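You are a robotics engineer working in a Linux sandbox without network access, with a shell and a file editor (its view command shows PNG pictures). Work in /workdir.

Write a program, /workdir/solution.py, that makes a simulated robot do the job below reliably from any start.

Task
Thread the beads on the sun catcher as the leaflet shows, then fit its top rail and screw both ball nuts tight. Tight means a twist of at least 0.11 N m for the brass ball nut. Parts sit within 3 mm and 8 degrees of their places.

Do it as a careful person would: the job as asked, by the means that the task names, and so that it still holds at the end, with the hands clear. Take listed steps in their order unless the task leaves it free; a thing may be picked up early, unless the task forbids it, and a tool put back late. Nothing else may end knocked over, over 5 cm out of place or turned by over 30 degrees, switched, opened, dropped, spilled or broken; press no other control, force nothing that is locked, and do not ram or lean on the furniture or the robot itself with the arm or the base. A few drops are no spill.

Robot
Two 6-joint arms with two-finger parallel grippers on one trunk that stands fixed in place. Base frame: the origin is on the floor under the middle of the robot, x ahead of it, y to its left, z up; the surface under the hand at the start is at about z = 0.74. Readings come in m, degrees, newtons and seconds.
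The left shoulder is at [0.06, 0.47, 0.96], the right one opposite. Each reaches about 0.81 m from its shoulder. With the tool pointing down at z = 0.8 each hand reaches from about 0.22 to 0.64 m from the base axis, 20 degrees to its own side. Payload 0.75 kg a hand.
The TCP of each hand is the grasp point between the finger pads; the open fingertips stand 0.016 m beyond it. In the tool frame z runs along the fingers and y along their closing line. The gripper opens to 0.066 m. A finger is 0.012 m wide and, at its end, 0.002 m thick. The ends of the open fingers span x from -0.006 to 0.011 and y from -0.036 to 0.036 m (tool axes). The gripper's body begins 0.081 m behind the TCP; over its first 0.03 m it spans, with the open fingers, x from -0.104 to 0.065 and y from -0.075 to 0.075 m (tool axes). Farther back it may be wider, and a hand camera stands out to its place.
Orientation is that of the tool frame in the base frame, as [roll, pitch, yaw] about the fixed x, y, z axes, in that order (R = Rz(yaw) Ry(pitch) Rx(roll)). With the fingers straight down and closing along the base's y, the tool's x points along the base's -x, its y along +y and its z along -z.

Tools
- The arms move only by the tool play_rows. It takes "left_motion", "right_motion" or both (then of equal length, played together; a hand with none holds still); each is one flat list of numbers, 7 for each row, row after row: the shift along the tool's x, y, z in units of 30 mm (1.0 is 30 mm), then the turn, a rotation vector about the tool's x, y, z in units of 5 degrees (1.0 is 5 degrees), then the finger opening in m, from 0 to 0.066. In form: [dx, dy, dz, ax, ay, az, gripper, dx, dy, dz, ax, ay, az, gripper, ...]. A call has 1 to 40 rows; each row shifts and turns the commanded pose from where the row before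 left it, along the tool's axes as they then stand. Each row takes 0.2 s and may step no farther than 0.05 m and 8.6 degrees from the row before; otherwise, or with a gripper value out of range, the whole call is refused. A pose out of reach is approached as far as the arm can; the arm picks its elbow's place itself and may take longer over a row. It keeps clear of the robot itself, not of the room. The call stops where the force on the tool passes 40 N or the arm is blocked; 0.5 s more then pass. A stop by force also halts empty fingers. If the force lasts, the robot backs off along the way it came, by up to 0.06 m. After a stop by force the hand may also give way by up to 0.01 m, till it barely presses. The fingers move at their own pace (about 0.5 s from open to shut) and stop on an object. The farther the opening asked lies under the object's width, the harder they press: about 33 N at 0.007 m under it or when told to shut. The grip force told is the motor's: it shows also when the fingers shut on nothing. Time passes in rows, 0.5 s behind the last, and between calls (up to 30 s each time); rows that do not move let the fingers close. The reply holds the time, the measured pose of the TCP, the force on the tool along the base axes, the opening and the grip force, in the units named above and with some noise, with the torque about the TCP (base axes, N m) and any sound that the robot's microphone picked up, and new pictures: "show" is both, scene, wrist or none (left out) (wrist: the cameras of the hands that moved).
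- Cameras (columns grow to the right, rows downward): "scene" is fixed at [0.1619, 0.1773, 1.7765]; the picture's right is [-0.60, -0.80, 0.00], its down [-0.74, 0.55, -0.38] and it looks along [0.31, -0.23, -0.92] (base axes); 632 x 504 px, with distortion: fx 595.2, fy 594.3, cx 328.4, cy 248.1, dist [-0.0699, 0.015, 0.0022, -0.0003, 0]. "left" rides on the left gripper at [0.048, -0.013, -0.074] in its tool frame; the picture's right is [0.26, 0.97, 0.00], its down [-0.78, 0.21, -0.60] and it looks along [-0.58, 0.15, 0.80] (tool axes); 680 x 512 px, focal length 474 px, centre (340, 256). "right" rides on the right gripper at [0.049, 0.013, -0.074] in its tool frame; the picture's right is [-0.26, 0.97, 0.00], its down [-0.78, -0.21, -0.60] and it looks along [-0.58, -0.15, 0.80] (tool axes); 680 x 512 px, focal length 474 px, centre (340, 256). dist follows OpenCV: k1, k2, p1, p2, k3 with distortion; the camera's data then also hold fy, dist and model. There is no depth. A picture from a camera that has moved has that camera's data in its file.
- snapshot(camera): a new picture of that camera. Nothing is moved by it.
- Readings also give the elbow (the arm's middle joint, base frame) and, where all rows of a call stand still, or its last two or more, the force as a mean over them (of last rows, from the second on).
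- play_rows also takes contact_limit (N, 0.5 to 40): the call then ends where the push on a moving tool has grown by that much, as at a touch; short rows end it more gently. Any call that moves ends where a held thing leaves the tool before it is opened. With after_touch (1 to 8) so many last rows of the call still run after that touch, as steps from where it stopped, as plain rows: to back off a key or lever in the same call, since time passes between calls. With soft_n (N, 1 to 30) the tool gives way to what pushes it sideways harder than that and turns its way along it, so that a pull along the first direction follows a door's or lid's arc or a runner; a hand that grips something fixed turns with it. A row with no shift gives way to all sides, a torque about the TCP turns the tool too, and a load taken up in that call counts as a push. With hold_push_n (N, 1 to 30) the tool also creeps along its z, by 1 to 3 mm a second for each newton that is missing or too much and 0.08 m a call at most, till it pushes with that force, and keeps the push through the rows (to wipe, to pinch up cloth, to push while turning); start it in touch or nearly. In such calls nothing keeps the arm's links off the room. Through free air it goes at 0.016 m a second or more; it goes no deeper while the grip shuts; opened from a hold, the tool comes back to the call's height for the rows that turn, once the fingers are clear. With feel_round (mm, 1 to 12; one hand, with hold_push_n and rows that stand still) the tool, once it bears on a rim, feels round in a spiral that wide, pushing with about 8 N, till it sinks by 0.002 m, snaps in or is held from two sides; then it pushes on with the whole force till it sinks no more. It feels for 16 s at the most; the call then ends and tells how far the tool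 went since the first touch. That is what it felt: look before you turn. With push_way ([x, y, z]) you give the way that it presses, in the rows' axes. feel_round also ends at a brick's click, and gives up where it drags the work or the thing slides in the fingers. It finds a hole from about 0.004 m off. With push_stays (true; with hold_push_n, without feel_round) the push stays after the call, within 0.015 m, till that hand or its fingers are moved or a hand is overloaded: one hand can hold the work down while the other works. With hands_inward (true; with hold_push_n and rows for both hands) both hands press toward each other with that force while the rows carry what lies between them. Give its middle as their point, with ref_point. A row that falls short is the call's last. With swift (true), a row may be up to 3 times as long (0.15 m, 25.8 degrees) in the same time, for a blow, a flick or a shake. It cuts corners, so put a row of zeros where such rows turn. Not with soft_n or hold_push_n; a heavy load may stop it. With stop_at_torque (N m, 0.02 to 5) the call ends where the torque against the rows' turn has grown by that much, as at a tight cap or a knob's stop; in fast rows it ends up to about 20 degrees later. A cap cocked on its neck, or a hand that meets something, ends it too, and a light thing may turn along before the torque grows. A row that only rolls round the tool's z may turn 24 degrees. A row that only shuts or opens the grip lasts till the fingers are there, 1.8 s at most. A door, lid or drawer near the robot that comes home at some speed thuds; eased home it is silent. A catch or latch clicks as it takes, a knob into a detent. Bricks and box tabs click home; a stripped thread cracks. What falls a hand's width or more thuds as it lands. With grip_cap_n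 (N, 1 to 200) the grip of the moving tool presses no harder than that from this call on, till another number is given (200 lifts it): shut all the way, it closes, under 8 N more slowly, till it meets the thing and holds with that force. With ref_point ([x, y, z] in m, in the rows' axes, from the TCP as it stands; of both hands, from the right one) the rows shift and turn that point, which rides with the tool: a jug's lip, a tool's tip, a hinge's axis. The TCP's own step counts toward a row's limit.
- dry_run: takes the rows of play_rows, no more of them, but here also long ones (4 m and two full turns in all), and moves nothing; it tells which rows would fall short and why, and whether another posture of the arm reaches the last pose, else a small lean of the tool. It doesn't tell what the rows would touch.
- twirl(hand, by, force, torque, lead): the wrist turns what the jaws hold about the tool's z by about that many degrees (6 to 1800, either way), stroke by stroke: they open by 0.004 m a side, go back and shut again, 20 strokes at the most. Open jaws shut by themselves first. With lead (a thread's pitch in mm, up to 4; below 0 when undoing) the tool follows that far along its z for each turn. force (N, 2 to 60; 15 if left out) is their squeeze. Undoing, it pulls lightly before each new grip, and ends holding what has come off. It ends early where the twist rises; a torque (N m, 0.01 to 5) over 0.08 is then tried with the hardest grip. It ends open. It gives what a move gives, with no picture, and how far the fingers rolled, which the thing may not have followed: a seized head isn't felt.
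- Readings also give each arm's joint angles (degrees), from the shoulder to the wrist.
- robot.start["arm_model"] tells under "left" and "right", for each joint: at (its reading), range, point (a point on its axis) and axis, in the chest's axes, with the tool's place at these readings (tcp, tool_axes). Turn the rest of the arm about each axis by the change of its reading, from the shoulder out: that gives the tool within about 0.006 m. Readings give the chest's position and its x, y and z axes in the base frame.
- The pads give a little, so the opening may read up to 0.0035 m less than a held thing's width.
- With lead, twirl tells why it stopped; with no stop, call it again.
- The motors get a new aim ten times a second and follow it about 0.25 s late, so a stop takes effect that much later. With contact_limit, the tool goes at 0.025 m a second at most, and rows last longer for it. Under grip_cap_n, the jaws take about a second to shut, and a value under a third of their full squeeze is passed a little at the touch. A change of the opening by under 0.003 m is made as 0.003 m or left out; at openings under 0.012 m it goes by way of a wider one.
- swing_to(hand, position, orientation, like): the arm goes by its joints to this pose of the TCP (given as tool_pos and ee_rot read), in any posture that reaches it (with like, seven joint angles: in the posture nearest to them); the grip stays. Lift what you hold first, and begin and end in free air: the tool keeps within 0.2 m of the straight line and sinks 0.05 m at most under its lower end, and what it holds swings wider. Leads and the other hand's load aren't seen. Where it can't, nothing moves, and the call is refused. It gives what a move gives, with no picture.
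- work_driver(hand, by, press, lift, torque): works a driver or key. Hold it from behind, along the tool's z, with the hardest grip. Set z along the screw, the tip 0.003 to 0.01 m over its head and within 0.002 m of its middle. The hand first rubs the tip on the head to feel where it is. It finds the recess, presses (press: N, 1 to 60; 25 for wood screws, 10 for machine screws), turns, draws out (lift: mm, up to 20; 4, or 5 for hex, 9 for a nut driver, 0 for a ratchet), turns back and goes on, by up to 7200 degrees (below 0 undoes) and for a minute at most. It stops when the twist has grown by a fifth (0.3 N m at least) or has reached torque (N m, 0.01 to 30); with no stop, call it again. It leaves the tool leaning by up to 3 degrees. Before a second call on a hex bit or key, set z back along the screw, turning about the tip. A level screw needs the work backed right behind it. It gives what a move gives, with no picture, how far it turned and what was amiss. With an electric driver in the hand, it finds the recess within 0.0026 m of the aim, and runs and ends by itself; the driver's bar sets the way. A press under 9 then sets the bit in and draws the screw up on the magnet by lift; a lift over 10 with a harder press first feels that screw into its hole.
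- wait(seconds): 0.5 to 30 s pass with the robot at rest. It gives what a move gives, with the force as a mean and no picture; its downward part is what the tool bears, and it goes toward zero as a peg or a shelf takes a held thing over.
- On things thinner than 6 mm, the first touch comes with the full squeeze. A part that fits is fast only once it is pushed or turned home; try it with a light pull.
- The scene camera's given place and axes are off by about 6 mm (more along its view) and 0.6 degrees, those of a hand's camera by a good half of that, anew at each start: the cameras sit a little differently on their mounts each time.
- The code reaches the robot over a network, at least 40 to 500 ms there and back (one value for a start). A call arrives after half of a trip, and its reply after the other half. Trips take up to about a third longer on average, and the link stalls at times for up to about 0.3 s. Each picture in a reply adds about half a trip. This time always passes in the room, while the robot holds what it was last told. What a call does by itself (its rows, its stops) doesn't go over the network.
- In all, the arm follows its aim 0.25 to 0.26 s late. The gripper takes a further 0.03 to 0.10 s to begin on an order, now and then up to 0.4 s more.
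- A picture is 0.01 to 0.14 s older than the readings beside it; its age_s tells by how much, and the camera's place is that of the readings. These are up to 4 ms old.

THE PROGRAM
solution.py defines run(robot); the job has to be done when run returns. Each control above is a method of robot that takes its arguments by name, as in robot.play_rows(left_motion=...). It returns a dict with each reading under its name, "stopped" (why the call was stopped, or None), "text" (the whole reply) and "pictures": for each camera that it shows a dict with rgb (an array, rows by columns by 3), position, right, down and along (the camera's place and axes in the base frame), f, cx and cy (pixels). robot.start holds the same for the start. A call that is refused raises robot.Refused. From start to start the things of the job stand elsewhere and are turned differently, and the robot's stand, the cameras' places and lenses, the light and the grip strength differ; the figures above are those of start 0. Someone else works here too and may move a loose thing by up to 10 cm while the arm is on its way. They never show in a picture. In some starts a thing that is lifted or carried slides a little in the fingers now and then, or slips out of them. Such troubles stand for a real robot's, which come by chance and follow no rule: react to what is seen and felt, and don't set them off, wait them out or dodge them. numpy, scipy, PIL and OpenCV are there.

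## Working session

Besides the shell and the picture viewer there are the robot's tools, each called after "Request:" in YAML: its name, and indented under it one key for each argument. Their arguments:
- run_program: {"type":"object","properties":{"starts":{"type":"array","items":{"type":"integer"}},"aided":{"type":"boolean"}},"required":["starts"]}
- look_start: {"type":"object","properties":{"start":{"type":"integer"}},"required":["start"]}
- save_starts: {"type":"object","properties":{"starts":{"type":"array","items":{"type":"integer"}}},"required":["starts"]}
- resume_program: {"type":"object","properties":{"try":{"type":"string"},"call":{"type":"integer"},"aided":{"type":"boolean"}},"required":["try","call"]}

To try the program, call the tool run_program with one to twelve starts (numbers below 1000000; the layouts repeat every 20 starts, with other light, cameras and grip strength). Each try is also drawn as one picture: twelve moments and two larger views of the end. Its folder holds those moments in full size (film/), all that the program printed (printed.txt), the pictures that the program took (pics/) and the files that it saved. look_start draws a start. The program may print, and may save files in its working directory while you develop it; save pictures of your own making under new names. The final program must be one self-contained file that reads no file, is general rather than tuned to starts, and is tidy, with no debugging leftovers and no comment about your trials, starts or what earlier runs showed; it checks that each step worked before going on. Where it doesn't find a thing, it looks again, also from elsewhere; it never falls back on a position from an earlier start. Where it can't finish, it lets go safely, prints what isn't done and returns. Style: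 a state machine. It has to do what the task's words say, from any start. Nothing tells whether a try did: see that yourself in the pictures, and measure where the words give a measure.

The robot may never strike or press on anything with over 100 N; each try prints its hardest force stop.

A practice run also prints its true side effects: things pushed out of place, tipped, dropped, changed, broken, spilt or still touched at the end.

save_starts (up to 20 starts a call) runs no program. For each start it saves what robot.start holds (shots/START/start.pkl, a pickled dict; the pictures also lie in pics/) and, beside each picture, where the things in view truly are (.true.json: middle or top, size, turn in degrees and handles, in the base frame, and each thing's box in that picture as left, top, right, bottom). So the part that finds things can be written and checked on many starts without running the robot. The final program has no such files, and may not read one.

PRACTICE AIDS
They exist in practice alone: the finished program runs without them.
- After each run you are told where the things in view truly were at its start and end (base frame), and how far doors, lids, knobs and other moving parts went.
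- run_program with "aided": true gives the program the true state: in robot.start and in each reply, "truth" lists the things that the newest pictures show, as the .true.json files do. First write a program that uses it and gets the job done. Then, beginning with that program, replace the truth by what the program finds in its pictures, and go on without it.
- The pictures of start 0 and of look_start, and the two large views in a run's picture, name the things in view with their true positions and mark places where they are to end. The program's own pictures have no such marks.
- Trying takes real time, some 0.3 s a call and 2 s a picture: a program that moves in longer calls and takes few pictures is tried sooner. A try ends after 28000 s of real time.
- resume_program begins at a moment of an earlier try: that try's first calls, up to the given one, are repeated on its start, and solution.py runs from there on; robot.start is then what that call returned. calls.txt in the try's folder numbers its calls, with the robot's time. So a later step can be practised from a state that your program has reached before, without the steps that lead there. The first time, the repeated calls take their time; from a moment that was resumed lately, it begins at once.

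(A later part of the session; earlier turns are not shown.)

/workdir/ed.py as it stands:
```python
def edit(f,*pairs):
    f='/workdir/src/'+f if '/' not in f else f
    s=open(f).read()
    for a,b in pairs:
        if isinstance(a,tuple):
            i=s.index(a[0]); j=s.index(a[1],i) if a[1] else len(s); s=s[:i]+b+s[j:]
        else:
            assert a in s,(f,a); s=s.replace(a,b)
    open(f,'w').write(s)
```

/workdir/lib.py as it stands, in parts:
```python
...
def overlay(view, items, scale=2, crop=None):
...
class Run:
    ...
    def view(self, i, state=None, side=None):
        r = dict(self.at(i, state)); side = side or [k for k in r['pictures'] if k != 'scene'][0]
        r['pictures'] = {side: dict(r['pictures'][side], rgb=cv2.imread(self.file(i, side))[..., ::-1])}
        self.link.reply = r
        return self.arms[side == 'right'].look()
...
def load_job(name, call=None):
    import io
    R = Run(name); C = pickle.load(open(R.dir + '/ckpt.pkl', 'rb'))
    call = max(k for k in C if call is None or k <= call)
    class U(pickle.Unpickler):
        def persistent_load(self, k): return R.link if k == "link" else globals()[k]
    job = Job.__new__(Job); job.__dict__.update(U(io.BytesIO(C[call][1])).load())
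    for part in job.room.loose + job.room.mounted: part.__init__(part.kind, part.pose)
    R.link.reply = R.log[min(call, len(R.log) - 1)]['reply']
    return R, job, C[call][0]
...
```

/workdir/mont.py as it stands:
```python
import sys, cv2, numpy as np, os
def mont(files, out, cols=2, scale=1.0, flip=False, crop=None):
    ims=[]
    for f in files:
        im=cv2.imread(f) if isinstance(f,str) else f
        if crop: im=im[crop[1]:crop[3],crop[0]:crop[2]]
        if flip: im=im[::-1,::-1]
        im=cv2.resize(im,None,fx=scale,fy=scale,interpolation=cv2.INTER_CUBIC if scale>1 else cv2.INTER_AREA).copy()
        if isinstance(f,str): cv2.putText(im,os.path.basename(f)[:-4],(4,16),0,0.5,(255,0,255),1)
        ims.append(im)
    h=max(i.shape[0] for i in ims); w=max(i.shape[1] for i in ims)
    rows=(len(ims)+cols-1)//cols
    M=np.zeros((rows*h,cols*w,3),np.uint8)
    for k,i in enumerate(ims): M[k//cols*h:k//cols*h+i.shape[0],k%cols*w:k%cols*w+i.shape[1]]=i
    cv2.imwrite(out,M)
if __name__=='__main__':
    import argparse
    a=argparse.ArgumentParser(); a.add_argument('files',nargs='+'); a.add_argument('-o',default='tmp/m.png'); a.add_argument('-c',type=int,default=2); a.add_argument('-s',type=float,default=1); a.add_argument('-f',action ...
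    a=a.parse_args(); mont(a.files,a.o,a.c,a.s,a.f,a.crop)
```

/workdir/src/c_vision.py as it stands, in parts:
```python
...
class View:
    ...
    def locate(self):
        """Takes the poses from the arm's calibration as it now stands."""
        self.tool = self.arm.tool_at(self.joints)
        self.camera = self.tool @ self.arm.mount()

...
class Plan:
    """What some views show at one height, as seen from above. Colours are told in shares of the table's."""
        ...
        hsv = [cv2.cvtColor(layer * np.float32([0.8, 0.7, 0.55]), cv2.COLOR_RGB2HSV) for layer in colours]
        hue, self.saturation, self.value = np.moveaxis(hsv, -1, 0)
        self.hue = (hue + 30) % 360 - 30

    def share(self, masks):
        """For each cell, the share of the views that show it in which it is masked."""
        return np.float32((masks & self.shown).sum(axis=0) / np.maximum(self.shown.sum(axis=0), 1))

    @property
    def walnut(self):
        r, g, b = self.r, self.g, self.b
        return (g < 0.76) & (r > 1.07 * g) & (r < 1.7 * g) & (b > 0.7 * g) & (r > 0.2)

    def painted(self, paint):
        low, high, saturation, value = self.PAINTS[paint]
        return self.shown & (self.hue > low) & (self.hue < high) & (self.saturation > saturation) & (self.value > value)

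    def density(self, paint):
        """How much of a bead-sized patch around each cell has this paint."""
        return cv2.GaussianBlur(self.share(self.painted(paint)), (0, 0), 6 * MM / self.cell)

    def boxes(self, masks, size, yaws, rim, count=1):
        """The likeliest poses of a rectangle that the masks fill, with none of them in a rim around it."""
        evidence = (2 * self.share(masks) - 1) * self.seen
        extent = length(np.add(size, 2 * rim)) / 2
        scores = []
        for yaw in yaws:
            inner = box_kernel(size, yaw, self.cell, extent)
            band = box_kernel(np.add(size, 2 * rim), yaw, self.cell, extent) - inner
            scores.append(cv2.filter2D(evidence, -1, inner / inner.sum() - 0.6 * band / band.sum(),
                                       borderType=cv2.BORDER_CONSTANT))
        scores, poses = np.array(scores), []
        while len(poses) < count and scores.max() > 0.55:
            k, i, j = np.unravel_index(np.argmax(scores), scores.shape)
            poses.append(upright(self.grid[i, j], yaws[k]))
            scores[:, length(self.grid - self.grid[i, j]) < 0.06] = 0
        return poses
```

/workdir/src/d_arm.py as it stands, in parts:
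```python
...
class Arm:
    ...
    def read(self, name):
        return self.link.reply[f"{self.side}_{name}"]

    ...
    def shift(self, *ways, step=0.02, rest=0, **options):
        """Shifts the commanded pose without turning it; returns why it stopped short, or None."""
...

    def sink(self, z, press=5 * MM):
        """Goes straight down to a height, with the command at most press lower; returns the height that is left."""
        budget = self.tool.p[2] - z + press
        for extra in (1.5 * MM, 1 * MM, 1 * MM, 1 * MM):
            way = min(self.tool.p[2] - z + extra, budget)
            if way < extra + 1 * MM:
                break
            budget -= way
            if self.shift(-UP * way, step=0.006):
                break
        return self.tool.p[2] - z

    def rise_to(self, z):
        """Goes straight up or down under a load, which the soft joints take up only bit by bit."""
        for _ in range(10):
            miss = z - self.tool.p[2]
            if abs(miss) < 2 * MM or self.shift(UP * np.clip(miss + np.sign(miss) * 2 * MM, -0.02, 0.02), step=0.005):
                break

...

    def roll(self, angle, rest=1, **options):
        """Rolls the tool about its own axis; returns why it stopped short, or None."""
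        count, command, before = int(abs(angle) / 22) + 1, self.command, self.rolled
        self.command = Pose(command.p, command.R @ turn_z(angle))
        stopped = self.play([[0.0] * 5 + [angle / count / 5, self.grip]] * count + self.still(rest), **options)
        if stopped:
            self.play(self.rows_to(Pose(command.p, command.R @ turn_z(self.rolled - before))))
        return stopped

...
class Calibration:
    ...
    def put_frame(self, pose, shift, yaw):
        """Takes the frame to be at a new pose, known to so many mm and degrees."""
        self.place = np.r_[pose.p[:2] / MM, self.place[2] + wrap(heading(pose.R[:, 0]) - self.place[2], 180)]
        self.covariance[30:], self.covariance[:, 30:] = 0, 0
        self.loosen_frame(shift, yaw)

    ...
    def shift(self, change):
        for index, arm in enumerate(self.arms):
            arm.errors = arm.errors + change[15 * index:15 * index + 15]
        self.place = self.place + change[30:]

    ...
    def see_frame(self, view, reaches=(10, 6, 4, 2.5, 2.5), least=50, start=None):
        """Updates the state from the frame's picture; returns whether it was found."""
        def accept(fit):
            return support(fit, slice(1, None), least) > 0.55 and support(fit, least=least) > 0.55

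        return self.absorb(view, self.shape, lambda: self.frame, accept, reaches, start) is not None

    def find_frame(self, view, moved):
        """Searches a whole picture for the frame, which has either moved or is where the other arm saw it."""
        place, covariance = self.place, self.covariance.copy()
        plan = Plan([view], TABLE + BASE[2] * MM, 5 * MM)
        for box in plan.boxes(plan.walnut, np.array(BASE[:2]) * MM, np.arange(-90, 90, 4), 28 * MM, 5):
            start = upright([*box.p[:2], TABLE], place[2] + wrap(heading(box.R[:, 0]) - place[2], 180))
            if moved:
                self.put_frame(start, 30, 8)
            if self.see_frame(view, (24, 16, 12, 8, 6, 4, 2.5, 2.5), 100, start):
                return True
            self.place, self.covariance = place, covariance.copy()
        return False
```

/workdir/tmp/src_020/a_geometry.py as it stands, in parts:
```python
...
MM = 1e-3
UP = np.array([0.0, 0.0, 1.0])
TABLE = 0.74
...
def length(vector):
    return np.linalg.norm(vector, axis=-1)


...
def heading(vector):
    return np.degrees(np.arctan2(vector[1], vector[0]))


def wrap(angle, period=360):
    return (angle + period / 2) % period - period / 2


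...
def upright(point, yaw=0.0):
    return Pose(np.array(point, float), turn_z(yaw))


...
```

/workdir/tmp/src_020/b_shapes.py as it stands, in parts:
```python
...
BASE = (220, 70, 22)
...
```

```bash
cd /workdir && ls runs | tail -20 && grep -v -E "hover|frame \[|held|track|state" runs/021_start0/notes.txt | cut -c1-220 | head -150
```

```text
012_start14
012_start15
012_start16
012_start17
012_start18
012_start2
012_start5
012_start8
013_start0
014_start0
015_start0
016_start0
017_start0
018_start0
019_start0
020_start0
020_start5
021_start0
021_start5
021_start8
[25 59s] calibrated 16 [581.67 -67.97 -93.47] [-0.46  0.36 -0.81  0.23  3.65 -2.74  4.53 -0.51 -2.17  0.34  0.34  0.36  2.77  0.    1.22] [ 1.57  0.36 -0.77 -3.54 -1.09  6.19 -4.53  0.5  -2.11 -0.38 -0.11 -0.09 -2.08  0.
[38 89s] surveyed 18 ['rail', 'nut', 'nut']
[38 89s] frame plan inf 121.175 ('right', (47.619, 35, 0.022), array([ 0.35, -0.09,  0.74]), -88.467, 0.042)
[48 112s] rod at [ 5.5  -1.   11.43]
[57 126s] lifted [-2.03 -5.29 40.5 ] 0.003
[58 127s] carried [ 3.08 -3.86 -1.64]
[59 129s] carried [ 1.21 -0.2   2.32]
[60 130s] carried [-0.54  0.09  2.27]
[61 132s] carried [-0.08  1.73  2.28]
[62 134s] carried [-0.1  -1.13  3.32]
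[63 135s] carried [ 0.34 -0.26  0.18]
[64 137s] carried [-0.29  0.19  2.7 ]
[65 138s] carried [0.46 0.11 1.96]
[66 140s] carried [0.88 0.19 1.91]
[71 148s] set down [-1.78  4.33 -1.2 ] [-0.34  1.91 -2.2 ]
[76 162s] frame now [346.2  -90.17 -86.41]
[80 176s] frame now [346.22 -90.14 -86.42]
[80 176s] chosen Step(kind='green', x=0, z=31.9) left [0.45 0.33 0.75]
[81 182s] mounting 14.689 [(-49.632, -25, 0.036), (97.066, -25, 0.036)]
[91 196s] grasp green bead (-49.632, -25, 0.036) at [3.91 1.44 7.82] left -2.090
[108 232s] over [ 0.   -0.21  4.24] lean 0.115
[109 234s] touch [ 0.61 -0.17 -1.2 ] [0.3, 0.7, 1.4]
[110 235s] in [ 0.64  0.35 -0.77] 4.233 [0.1, 0.9, 1.6]
[123 257s] over [ 0.22 -0.7   4.14] lean 0.559
[124 259s] touch [ 0.77 -0.28 -0.68] [0.9, 1.9, 2.8]
[125 260s] in [ 0.71 -0.31 -0.64] 0.709 [-0.3, 1.6, 3.6]
[137 282s] over [-0.2   0.04  2.69] lean 0.379
[138 283s] touch [0.83 0.06 0.45] [1.1, -0.7, 0.9]
[139 284s] in [ 1.01 -0.06  0.65] 0.205 [0.6, -0.6, 0.7]
[146 296s] over [ 0.4  -0.07  2.22] lean 0.554
[147 297s] touch [ 0.49 -0.49 -1.27] [0.8, -0.4, 0.9]
[148 298s] in [ 0.04 -0.52 -1.54] 1.035 [-0.2, 0.2, 1.3]
[157 313s] over [ 0.41 -0.14  2.61] lean 0.260
[158 314s] touch [ 0.26 -0.06 -2.9 ] [-0.1, -0.5, 2.1]
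[160 317s] in [  0.53  -0.18 -12.07] 0.095 [0.7, 0.3, 1.7]
[163 326s] check [344.86 -86.71 -86.44] [ 0.05  0.13 -0.01  0.17  0.33 -0.75] [33.  0.  4.  0.] [41  0  9  0] absent: [0. 0. 2. 0.]
[163 326s] chosen Step(kind='blue', x=-40, z=31.9) left [0.52 0.14 0.75]
[164 335s] mounting 17.5 [(-145.796, -25, 0.035), (-191.347, -25, 0.035)]
[170 353s] grasp blue bead (-145.796, -25, 0.035) at [ 2.91 -2.13 10.77] left 1.021
[180 374s] over [0.24 0.53 2.09] lean 0.434
[181 375s] touch [ 1.18  0.43 -0.62] [-0.6, 0.2, 1.5]
[182 376s] in [ 1.06  0.39 -0.61] 0.717 [-0.5, 0.1, 2.0]
[193 394s] over [-0.04  0.04  2.01] lean 0.622
[194 395s] touch [ 0.22  0.13 -1.87] [-0.7, -0.6, 1.1]
[195 396s] in [ 0.35 -0.02 -2.01] 0.579 [-0.1, -0.7, 0.9]
[206 413s] over [-0.48  0.22  1.45] lean 0.734
[207 415s] touch [-0.22  0.52 -3.25] [0.3, -0.5, 1.2]
[209 417s] in [-0.43  0.25 -9.95] 0.392 [-1.2, -1.3, 1.1]
[212 426s] check [344.97 -86.08 -86.25] [-0.34 -0.07  0.02  0.19  0.27 -0.55] [30.  3.  0.] [42 10  0] absent: [3. 2. 0.]
[212 426s] chosen Step(kind='blue', x=40, z=31.9) left [0.57 0.19 0.75]
[213 433s] mounting 28.899 [(81.165, -30, 0.035), (95.758, -30, 0.035)]
[219 451s] grasp blue bead (81.165, -30, 0.035) at [ 5.54 -3.03  8.77] left -1.993
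[234 481s] over [-0.31  0.62  3.43] lean 0.806
[235 483s] touch [ 0.34  0.45 -1.27] [1.2, -1.5, 0.6]
[236 484s] in [-0.16  0.77 -2.57] 2.241 [0.8, -1.1, 0.5]
[248 506s] over [-0.24  0.97  4.34] lean 0.643
[254 515s] over [-0.02 -0.46  3.23] lean 2.546
[255 517s] touch [-0.04 -0.8  -1.27] [1.0, -1.5, 0.5]
[256 518s] in [ 0.16 -0.75 -1.54] 2.437 [0.6, -0.4, 0.4]
[263 529s] over [0.17 0.33 1.61] lean 1.096
[264 531s] touch [ 0.68  0.21 -2.4 ] [0.7, -0.3, 0.6]
[266 533s] in [  0.64   0.18 -10.78] 1.710 [-1.1, -0.5, 1.1]
[269 543s] check [344.22 -85.27 -86.71] [-0.18 -0.17 -0.    0.17  0.26 -0.78] [29.  4.  0.] [39  8  0] absent: [1. 1. 0.]
[269 543s] chosen Step(kind='rail', x=0, z=129.7) right [ 0.59 -0.35  0.75]
[271 552s] mounting 8.867 [(90.210, 0, 0.036), (93.286, 0, 0.036)]
[277 561s] grasp rail (90.210, 0, 0.036) at [ 3.41  1.73 13.21] left 0.918
[286 580s] over [-88.17   0.18 145.93  87.83   0.77 145.45] [0.25 0.79]
[287 582s] touch [-87.85   0.06 139.71  88.15   0.87 138.86] [0.2, 0.7, 0.9]
[289 585s] down [-88.01   0.61 123.84  87.99   0.48 124.96] [-0.2, -0.3, 7.7]
[292 592s] check [344.28 -85.92 -86.71] [ 0.25 -1.34  0.4  -0.13 -0.27 -0.64] [120.   6.  10.   8.  11.  12.] [156  12  20  10  12  13] absent: [17.  0.  3.  1.  0.  0.]
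[292 592s] chosen Step(kind='nut', x=-88, z=153.950) right [ 0.38 -0.35  0.75]
[293 596s] mounting 11.028 [(9.725, 0, 0.032), (139.387, 0, 0.032)]
[293 596s] regrasp 15.697 ((27.593, 10, 0.032), array([ 0.45, -0.36,  0.75]), 165.142, 9.999)
[303 615s] grasp nut (27.593, 10, 0.032) at [ 2.94 -0.59  8.76] left -1.317
[307 628s] put nut left 0.990 lean 87.374
[310 640s] mounting 10.361 [(15.522, 0, 0.032), (139.387, 0, 0.032)]
[310 640s] regrasp 19.360 ((-10.179, -32, 0.032), array([ 0.46, -0.36,  0.76]), -15.396, 50.0)
[317 654s] grasp nut (-10.179, -32, 0.032) at [2.64 2.27 7.22] left -1.871
[321 667s] put nut left 0.544 lean 3.520
[324 677s] mounting 10.361 [(14.647, 0, 0.032), (139.387, 0, 0.032)]
[333 692s] grasp nut (14.647, 0, 0.032) at [1.37 1.19 7.59] left -0.905
[344 713s] felt -0.735 [-0.5, 0.1, 10.7]
[355 729s] over [-0.1  -0.52  1.72] lean 0.549
[356 731s] touch [ 0.22 -0.09 -2.79] [-0.6, 1.2, 2.5]
[357 732s] in [ 0.36 -0.53 -2.59] 0.820 [0.4, 0.6, 4.1]
[358 735s] started [ 0.29  2.05 -3.46] [-0.4, -1.2, 3.1]
[362 745s] check [342.78 -86.09 -87.28] [ 0.01  0.01 -0.   -0.44 -0.12 -1.67] [16. 22.  0.] [23 23  0] absent: [0. 5. 0.]
[362 745s] chosen Step(kind='nut', x=88, z=153.950) right [ 0.5  -0.29  0.75]
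[363 749s] mounting 5.333 [(21.989, 0, 0.032), (125.889, 0, 0.032)]
[363 749s] regrasp 17.907 ((93.885, -32, 0.032), array([ 0.46, -0.32,  0.76]), -9.584, 49.999)
[370 764s] grasp nut (93.885, -32, 0.032) at [ 4.04 -0.01  8.5 ] left -1.429
[374 778s] put nut left 0.879 lean 2.392
[377 788s] mounting 5.333 [(20.359, 0, 0.032), (125.889, 0, 0.032)]
[382 796s] grasp nut (20.359, 0, 0.032) at [ 1.65 -0.28  8.02] left -0.476
[391 814s] felt -1.084 [-1.3, -1.1, 12.6]
[400 827s] over [ 0.8  -0.42  2.18] lean 0.486
[403 832s] over [-0.28  0.37  4.06] lean 0.543
[404 834s] touch [ 0.49 -0.32 -2.28] [-0.7, -1.6, 11.3]
[405 835s] in [ 0.    0.12 -2.06] 0.481 [-1.0, -1.1, 11.7]
[406 839s] started [ 0.95  1.62 -3.34] [-1.4, -0.6, 8.0]
[410 849s] check [343.31 -85.81 -87.08] [-0.08  0.15  0.   -0.34  0.03 -0.84] [15. 23.  0.] [27 25  0] absent: [0. 2. 0.]
[411 852s] nut [-0.33 -0.2   6.6 ] in tool [-1.28 -5.85 52.95] [36. 23.  0.] [63 26  0]
[417 861s] nut [1.25 0.05 6.47] in tool [0.79 0.62 9.21] [27. 37.  0.] [66 40  0]
[420 870s] stroke None 144.914 [-0.04, 0.02, 0.05] 0.017
[422 875s] nut [1.46 0.01 5.75] in tool [ 1.1  -1.01  8.16] [33. 33.  0.] [67 41  0]
[425 884s] stroke None 144.603 [0.02, -0.08, 0.05] 0.017
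[427 890s] nut [ 1.24 -0.11  5.07] in tool [ 1.08 -0.01  8.4 ] [38. 34.  0.] [68 41  0]
[429 898s] stroke None 144.747 [0.02, 0.02, 0.05] 0.017
[431 904s] nut [ 1.96 -0.6   4.3 ] in tool [ 1.28 -0.12  8.48] [32. 37.  0.] [67 41  0]
[433 912s] stroke None 144.918 [0.05, -0.03, 0.05] 0.017
[435 918s] nut [ 1.5  -1.32  3.63] in tool [-0.05  0.98  8.98] [34. 32.  0.] [66 40  0]
[438 928s] stroke None 144.820 [0.06, 0.01, 0.04] 0.017
[440 933s] nut [ 1.52 -1.88  2.96] in tool [ 1.02 -0.4   9.02] [31. 38.  0.] [68 41  0]
[443 942s] stroke None 144.383 [0.01, -0.12, 0.08] 0.017
[445 948s] nut [ 1.68 -1.83  2.28] in tool [ 1.1  -0.02  9.28] [37. 34.  0.] [66 40  0]
[448 956s] stopped stopped in row 12 (right hand): the torque grew by the amount asked; the commanded pose is now the measured one
[449 957s] stroke stopped in row 12 (right hand): the torque grew by the amoun 61.852 [-0.09, 0.08, 0.03] 0.016
[451 960s] nut [ 7.94 -4.32  1.83] in tool [ 5.61 -3.55 13.76] [42. 34.  0.] [69 38  0]
[454 966s] nut [ 8.08 -4.84  1.78] in tool [ 4.3  -0.27 12.45] [38. 28.  0.] [68 39  0]
[457 971s] nut [ 8.15 -4.93  1.76] in tool [1.94 0.72 9.14] [46. 34.  0.] [67 41  0]
[460 976s] nut [ 8.16 -4.99  1.72] in tool [ 0.95 -0.03  7.66] [46. 33.  0.] [65 41  0]
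[473 994s] tight 0.053 [0.05 0.06 0.1  0.2  0.2  0.1  0.13 0.12 0.18 0.19 0.21]
[477 1001s] check [348.56 -90.42 -86.27] [-0.05  0.08 -0.   -0.13  0.12  0.01] [21. 22.  0.] [27 24  0] absent: [0. 2. 0.]
[478 1004s] nut [-0.51 -1.11  6.56] in tool [-1.06  2.85 59.6 ] [34. 19.  0.] [60 24  0]
[484 1014s] nut [0.95 0.15 6.44] in tool [ 2.51 -1.25 15.3 ] [37. 35.  0.] [71 37  0]
[487 1019s] nut [1.35 0.05 6.38] in tool [0.9  0.13 9.29] [37. 39.  0.] [69 39  0]
[490 1028s] stroke None 144.354 [0.02, -0.03, 0.08] 0.017
[492 1033s] nut [1.46 0.23 5.69] in tool [ 0.9  -0.93  8.28] [32. 36.  0.] [69 40  0]
[495 1042s] stroke None 144.296 [0.05, -0.15, 0.05] 0.017
[497 1047s] nut [2.21 0.11 4.94] in tool [ 1.15 -0.01  8.3 ] [39. 35.  0.] [71 40  0]
[499 1056s] stroke None 144.243 [0.03, -0.04, 0.08] 0.017
[501 1061s] nut [2.81 0.12 4.21] in tool [1.46 0.74 8.34] [34. 34.  0.] [71 40  0]
[504 1071s] stroke None 144.396 [0.03, -0.02, 0.05] 0.017
[506 1076s] nut [2.13 0.14 3.54] in tool [0.43 0.31 8.73] [38. 34.  0.] [70 40  0]
[508 1084s] stroke None 144.111 [0.03, -0.15, 0.06] 0.017
[510 1090s] nut [ 1.87 -0.18  2.85] in tool [ 0.8  -0.36  9.04] [34. 36.  0.] [70 39  0]
[512 1098s] stroke None 144.196 [0.08, -0.04, 0.05] 0.017
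[514 1104s] nut [ 2.97 -0.11  2.25] in tool [0.31 0.87 9.49] [29. 35.  0.] [70 39  0]
[520 1120s] TROUBLE the nut isn't to be seen on its stud
[527 1138s] TROUBLE the frame isn't to be seen
[545 1181s] surveyed 12 []
[547 1188s] nut [-0.7  -1.49  1.66] in tool [ 3.52  2.22 62.89] [30. 23.  0.] [62 24  0]
[554 1199s] nut [ 1.3  -0.24  1.65] in tool [ 0.99 -0.38 13.67] [33. 32.  0.] [68 37  0]
[557 1204s] nut [ 1.49 -0.32  1.57] in tool [ 0.83 -0.33 10.21] [31. 33.  0.] [66 39  0]
[560 1209s] stopped stopped in row 3 (right hand): the torque grew by the amount asked; the commanded pose is now the measured one
[561 1210s] stroke stopped in row 3 (right hand): the torque grew by the amount -134.821 [0.11, -0.12, -0.03] 0.016
[564 1216s] nut [-3.61 -2.23  1.55] in tool [-0.12  3.05  8.4 ] [44. 35.  0.] [64 41  0]
[567 1221s] nut [-3.36 -2.42  1.48] in tool [-0.27  1.08  6.57] [40. 38.  0.] [62 42  0]
[581 1241s] not tight 0.06 [0.07 0.05 0.14 0.15 0.14 0.17 0.13 0.06 0.1  0.1  0.04 0.03]
[584 1246s] nut [-2.37  0.2   1.58] in tool [-2.03 -3.98  6.53] [43. 32.  0.] [62 42  0]
```

```bash
cd /workdir && cat > t16.py <<'E'
from lib import *
for name in sys.argv[1:]:
    R=Run(name)
    prev=None; line=""
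    for i,e in enumerate(R.log):
        if 'sink' in e['stack']:
            side='left' if e['args'].get('left_motion') else 'right'
            r0,r1=R.log[i-1]['reply'],e['reply']
            rows=np.reshape(e['args'][side+'_motion'],(-1,7)); way=length(rows[:,:3].sum(0))*30
            if prev!=i-1:
                print(line); k=e['stack'].index('sink'); line=f"{i} {side} {e['stack'][k-1]} r={length(np.array(r0[side+'_tool_pos'][:2])-R.arms[side=='right'].linkage.shoulder[:2]):.2f} F0={r0[side+'_contact_force'][2]} "
            line+=f"| cmd {way:.1f} went {(r0[side+'_tool_pos'][2]-r1[side+'_tool_pos'][2])*1e3:.1f} F {r1[side+'_contact_force'][2]} "
            prev=i
    print(line)
E
python t16.py 021_start0 021_start5 021_start8 | cut -c1-200
```

```text
47 right carry_frame r=0.65 F0=0.5 | cmd 19.2 went 11.1 F 1.5 | cmd 3.5 went 4.3 F 1.1 
91 left take r=0.43 F0=0.8 | cmd 20.1 went 20.6 F 1.3 
159 left lower r=0.63 F0=2.1 | cmd 8.6 went 9.2 F 0.8 
170 left take r=0.57 F0=1.2 | cmd 21.1 went 18.6 F 1.1 
208 left lower r=0.59 F0=1.2 | cmd 8.3 went 6.8 F 0.4 
219 left take r=0.58 F0=1.8 | cmd 19.9 went 20.6 F 3.1 
265 left lower r=0.66 F0=0.6 | cmd 9.1 went 7.9 F 1.1 
277 right take r=0.55 F0=1.1 | cmd 16.0 went 13.6 F 1.5 
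288 right fit_rail r=0.48 F0=0.9 | cmd 16.1 went 15.0 F 5.3 
303 right take r=0.34 F0=1.3 | cmd 21.2 went 20.8 F 1.2 
307 right put_down r=0.40 F0=0.1 | cmd 19.7 went 17.1 F 5.8 
317 right take r=0.41 F0=0.6 | cmd 21.1 went 21.4 F 3.9 
321 right put_down r=0.41 F0=2.0 | cmd 19.2 went 16.5 F 5.6 
333 right take r=0.41 F0=0.8 | cmd 23.2 went 22.5 F 0.2 
370 right take r=0.47 F0=0.4 | cmd 19.4 went 19.1 F 1.4 
374 right put_down r=0.42 F0=0.9 | cmd 17.2 went 14.3 F 7.0 
382 right take r=0.42 F0=2.2 | cmd 23.1 went 22.0 F 0.8 
415 right run_down r=0.41 F0=1.3 | cmd 19.5 went 19.8 F 2.0 
482 right run_down r=0.54 F0=0.8 | cmd 18.9 went 12.1 F 0.7 
552 right run_down r=0.53 F0=1.7 | cmd 19.6 went 14.4 F 0.7 

45 right carry_frame r=0.49 F0=1.0 | cmd 21.6 went 20.5 F 0.3 
79 right take r=0.31 F0=1.5 | cmd 20.8 went 20.7 F 1.5 
89 right lower r=0.50 F0=1.1 | cmd 7.2 went 6.4 F 1.6 
102 left take r=0.44 F0=1.5 | cmd 20.9 went 21.0 F 1.4 
159 left lower r=0.57 F0=1.9 | cmd 7.5 went 7.1 F 1.4 
170 left take r=0.48 F0=0.7 | cmd 20.6 went 19.5 F 1.6 
254 left lower r=0.63 F0=1.1 | cmd 9.4 went 7.1 F 0.1 
265 right take r=0.45 F0=0.5 | cmd 17.8 went 17.1 F 1.3 
275 right fit_rail r=0.50 F0=0.9 | cmd 13.7 went 11.6 F 2.7 
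286 right take r=0.24 F0=0.5 | cmd 20.5 went 20.3 F 6.4 
314 right take r=0.25 F0=0.6 | cmd 20.8 went 20.6 F 0.6 
318 right put_down r=0.40 F0=1.3 | cmd 21.2 went 18.8 F 3.2 
326 right take r=0.40 F0=1.6 | cmd 24.2 went 24.3 F 1.0 
347 right put_down r=0.40 F0=0.7 | cmd 26.7 went 25.1 F 6.6 
372 right take r=0.40 F0=1.3 | cmd 23.9 went 24.2 F 0.9 
500 right take r=0.42 F0=0.6 | cmd 20.0 went 19.3 F 1.2 
504 right put_down r=0.43 F0=-0.1 | cmd 24.6 went 22.5 F 1.9 
513 right take r=0.43 F0=0.2 | cmd 21.3 went 21.1 F 4.0 
517 right put_down r=0.42 F0=1.4 | cmd 20.1 went 18.1 F 4.8 

45 right carry_frame r=0.53 F0=0.9 | cmd 21.7 went 21.6 F 0.7 
74 left take r=0.33 F0=1.3 | cmd 22.1 went 22.7 F 1.4 
111 left lower r=0.61 F0=1.0 | cmd 9.3 went 9.1 F 2.0 
121 left take r=0.42 F0=1.4 | cmd 21.8 went 21.3 F 0.7 
132 left lower r=0.58 F0=0.3 | cmd 7.8 went 7.6 F 1.3 
142 left take r=0.47 F0=1.1 | cmd 21.3 went 20.3 F 1.8 
269 left lower r=0.62 F0=0.9 | cmd 7.5 went 7.3 F 1.3 
283 right take r=0.47 F0=1.9 | cmd 15.7 went 16.1 F 1.1 
304 right fit_rail r=0.51 F0=1.9 | cmd 16.7 went 5.7 F 16.9 | cmd 3.5 went 0.0 F 18.1 
315 right fit_rail r=0.51 F0=1.8 | cmd 15.1 went 14.0 F 4.7 
```

```bash
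cd /workdir && cp -r src tmp/src_021 && python - <<'E'
from ed import edit
edit('d_arm.py',
 (('    def sink(self, z, press','    def rise_to('), '''    def sink(self, z, step=8 * MM, press=3.2):
        """Goes straight down to a height, unless the force grows by press on the way; returns whether it did."""
        limit, budget = max(self.load, 1.0) + press, self.tool.p[2] - z + 25 * MM
        while self.tool.p[2] > z + 0.8 * MM:
            way = np.clip(self.tool.p[2] - z + 0.5 * MM, 2 * MM, step)
            budget -= way
            if budget < 0 or self.shift(-UP * way, step=0.004) or self.load > limit:
                return True
        return False

'''),
 ('''    @property
    def tool(self):
''','''    @property
    def load(self):
        """The upward force on the tool."""
        return self.read("contact_force")[2]

    @property
    def torque(self):
        """The torque against a clockwise roll of the tool while it points down."""
        return self.read("moment")[2]

    @property
    def tool(self):
'''),
 ('def roll(self, angle, rest=1, **options):','def roll(self, angle, step=22, rest=1, **options):'),
 ('int(abs(angle) / 22) + 1','int(abs(angle) / step) + 1'),
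 (('    def find_frame(self, view, moved):',None),'''    def find_frame(self, view, moved):
        """Searches a whole picture for the frame, which has either moved or is where the other arm saw it."""
        place, covariance = self.place, self.covariance.copy()
        plan = Plan([view], TABLE + BASE[2] * MM, 5 * MM)
        boxes = plan.boxes(plan.walnut, np.array(BASE[:2]) * MM, np.arange(-90, 90, 4), 28 * MM, 5, 0.3)
        starts = [upright([*box.p[:2], TABLE], place[2] + wrap(heading(box.R[:, 0]) - place[2], 180)) for box in boxes]
        for start in starts + [self.frame]:
            if moved:
                self.put_frame(start, 30, 8)
            if self.see_frame(view, (24, 16, 12, 8, 6, 4, 2.5, 2.5), 100, start):
                return True
            self.place, self.covariance = place, covariance.copy()
        return False
'''))
edit('c_vision.py',('rim, count=1):','rim, count=1, least=0.55):'),('scores.max() > 0.55','scores.max() > least'))
E
cat > t17.py <<'E'
from lib import *
R,job,st=load_job('021_start0',520)
cal=job.calibration
print(st,cal.place)
idx=[i for i,e in enumerate(R.log) if 'search_frame' in e['stack'] and e['reply']['pictures'] and i>500]
ims=[]
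for i in idx:
    v=R.view(i,519); v.arm=job.arms[v.arm.side=='right']; v.locate()
    plan = Plan([v], TABLE + BASE[2] * MM, 5 * MM)
    boxes = plan.boxes(plan.walnut, np.array(BASE[:2]) * MM, np.arange(-90, 90, 4), 28 * MM, 5, 0.3)
    p,c,e=cal.place.copy(),cal.covariance.copy(),[a.errors.copy() for a in job.arms]
    print(i,[(b.p[:2]*1e3,heading(b.R[:,0])) for b in boxes], cal.find_frame(v,True), cal.place)
    ims.append(cv2.resize(overlay(v,[(cal.shape,cal.frame)],1),None,fx=.8,fy=.8))
    cal.place,cal.covariance=p,c
    for a,x in zip(job.arms,e): a.errors=x
cv2.imwrite('tmp/a.png',np.vstack([np.hstack(ims[:3]),np.hstack(ims[3:6])]))
E
python t17.py
```

```text
recover [348.56 -90.42 -86.27]Traceback (most recent call last):
  File "/workdir/t17.py", line 12, in <module>
    print(i,[(b.p[:2]*1e3,heading(b.R[:,0])) for b in boxes], cal.find_frame(v,True), cal.place)
                                                              ~~~~~~~~~~~~~~^^^^^^^^
  File "/workdir/src/d_arm.py", line 361, in find_frame
    if self.see_frame(view, (24, 16, 12, 8, 6, 4, 2.5, 2.5), 100, start):
       ~~~~~~~~~~~~~~^^^^^^^^^^^^^^^^^^^^^^^^^^^^^^^^^^^^^^^^^^^^^^^^^^^
  File "/workdir/src/d_arm.py", line 350, in see_frame
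    return self.absorb(view, self.shape, lambda: self.frame, accept, reaches, start) is not None
           ~~~~~~~~~~~^^^^^^^^^^^^^^^^^^^^^^^^^^^^^^^^^^^^^^^^^^^^^^^^^^^^^^^^^^^^^^
  File "/workdir/src/d_arm.py", line 319, in absorb
    fit = fit_shape(view, shape, prior, covariance, reaches, start)
  File "/workdir/src/c_vision.py", line 142, in fit_shape
    outline = outline_of(view, shape, prior.nudged(step[:6]), gap)
  File "/workdir/src/c_vision.py", line 75, in outline_of
    if not solid.sight[0] < unit(eye - solid.points.mean(axis=0))[2] <= solid.sight[1]:
           ~~~~~~~~~~~^^^
TypeError: 'int' object is not subscriptable
```

View /workdir/tmp/a.png

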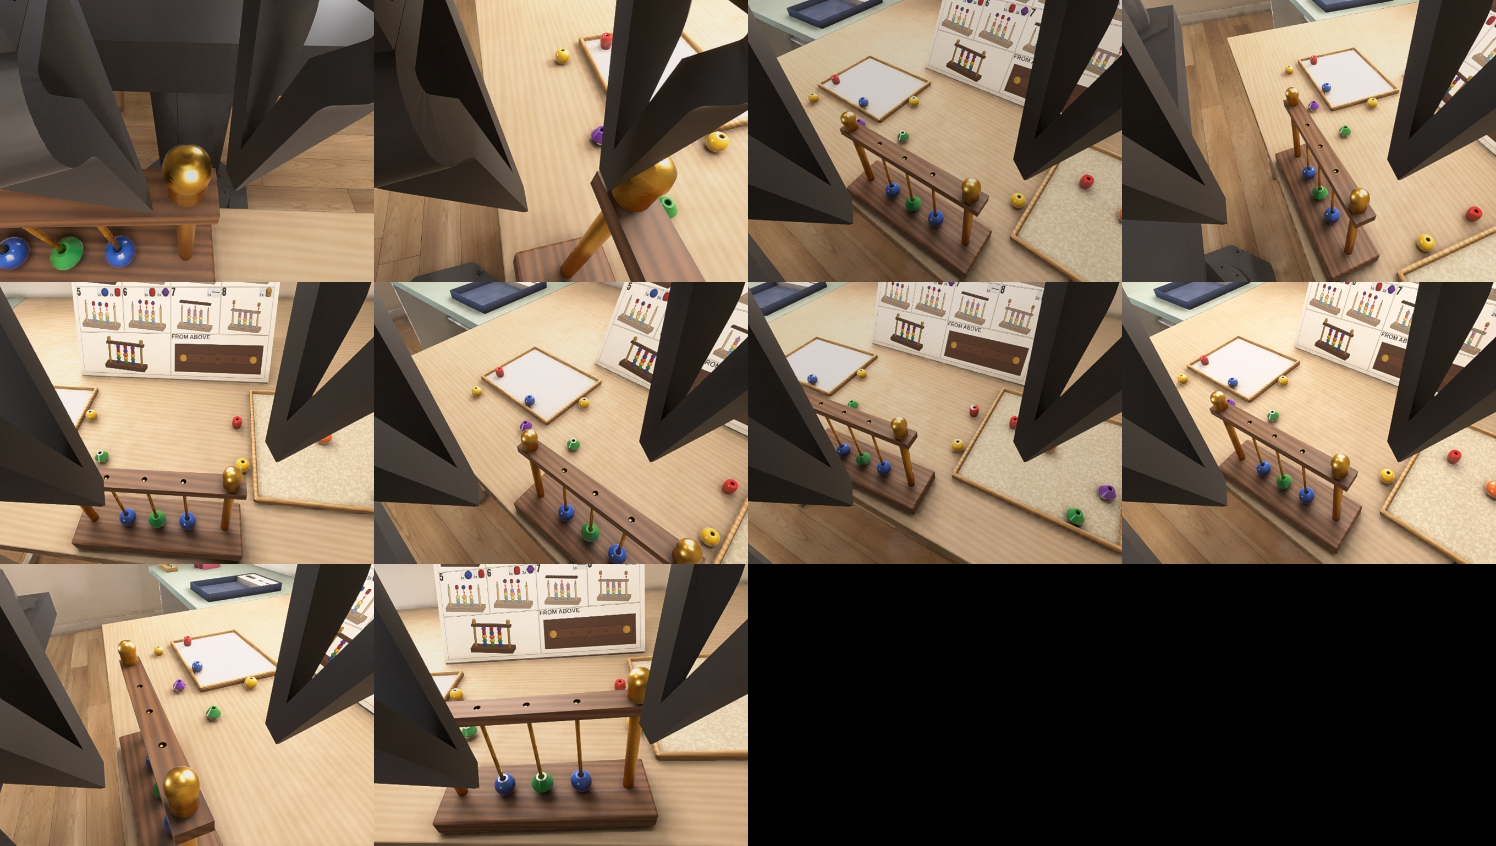

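```bash
cd /workdir && sed -i 's/^    R.link.reply = R.log\[min(call/    job.calibration.shape = job.room.frame_shape(job.room.mounted)\n&/' lib.py && python t17.py
```

```text
recover [348.56 -90.42 -86.27]
523 [(array([ 270., -105.]), np.float64(-50.0)), (array([390., -30.]), np.float64(-86.0)), (array([235., -55.]), np.float64(-54.0)), (array([325., -55.]), np.float64(29.999999999999996)), (array([390., -90.]), np.float64(-86.0))] False [348.56 -90.42 -86.27]
524 [(array([210., 410.]), np.float64(86.0)), (array([260., 165.]), np.float64(-90.0)), (array([255., 285.]), np.float64(-90.0)), (array([255., 225.]), np.float64(-90.0)), (array([255., 350.]), np.float64(-90.0))] True [ 346.   -101.28  -87.12]
525 [(array([ 715., -150.]), np.float64(-90.0)), (array([ 390., -110.]), np.float64(-86.0)), (array([ 330., -105.]), np.float64(-78.0)), (array([ 755., -195.]), np.float64(-54.0)), (array([ 760., -110.]), np.float64(54.0))] False [348.56 -90.42 -86.27]
526 [(array([380., -75.]), np.float64(-86.0)), (array([315., -30.]), np.float64(-22.0)), (array([260.,  -5.]), np.float64(-46.0)), (array([375., -15.]), np.float64(-86.0)), (array([ 385., -135.]), np.float64(-90.0))] True [ 345.03 -101.42  -87.27]
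527 [(array([ 720., -140.]), np.float64(74.0)), (array([ 235., -135.]), np.float64(-70.0)), (array([ 290., -160.]), np.float64(-29.999999999999996)), (array([210., -80.]), np.float64(-66.0)), (array([ 245., -200.]), np.float64(-78.0))] True [ 345.93 -101.29  -87.1 ]
530 [(array([ 280., -125.]), np.float64(-50.0)), (array([240., -75.]), np.float64(-54.0)), (array([390., -30.]), np.float64(-86.0)), (array([ 340., -105.]), np.float64(-86.0)), (array([315., -50.]), np.float64(14.0))] True [ 345.7  -101.85  -87.06]
```

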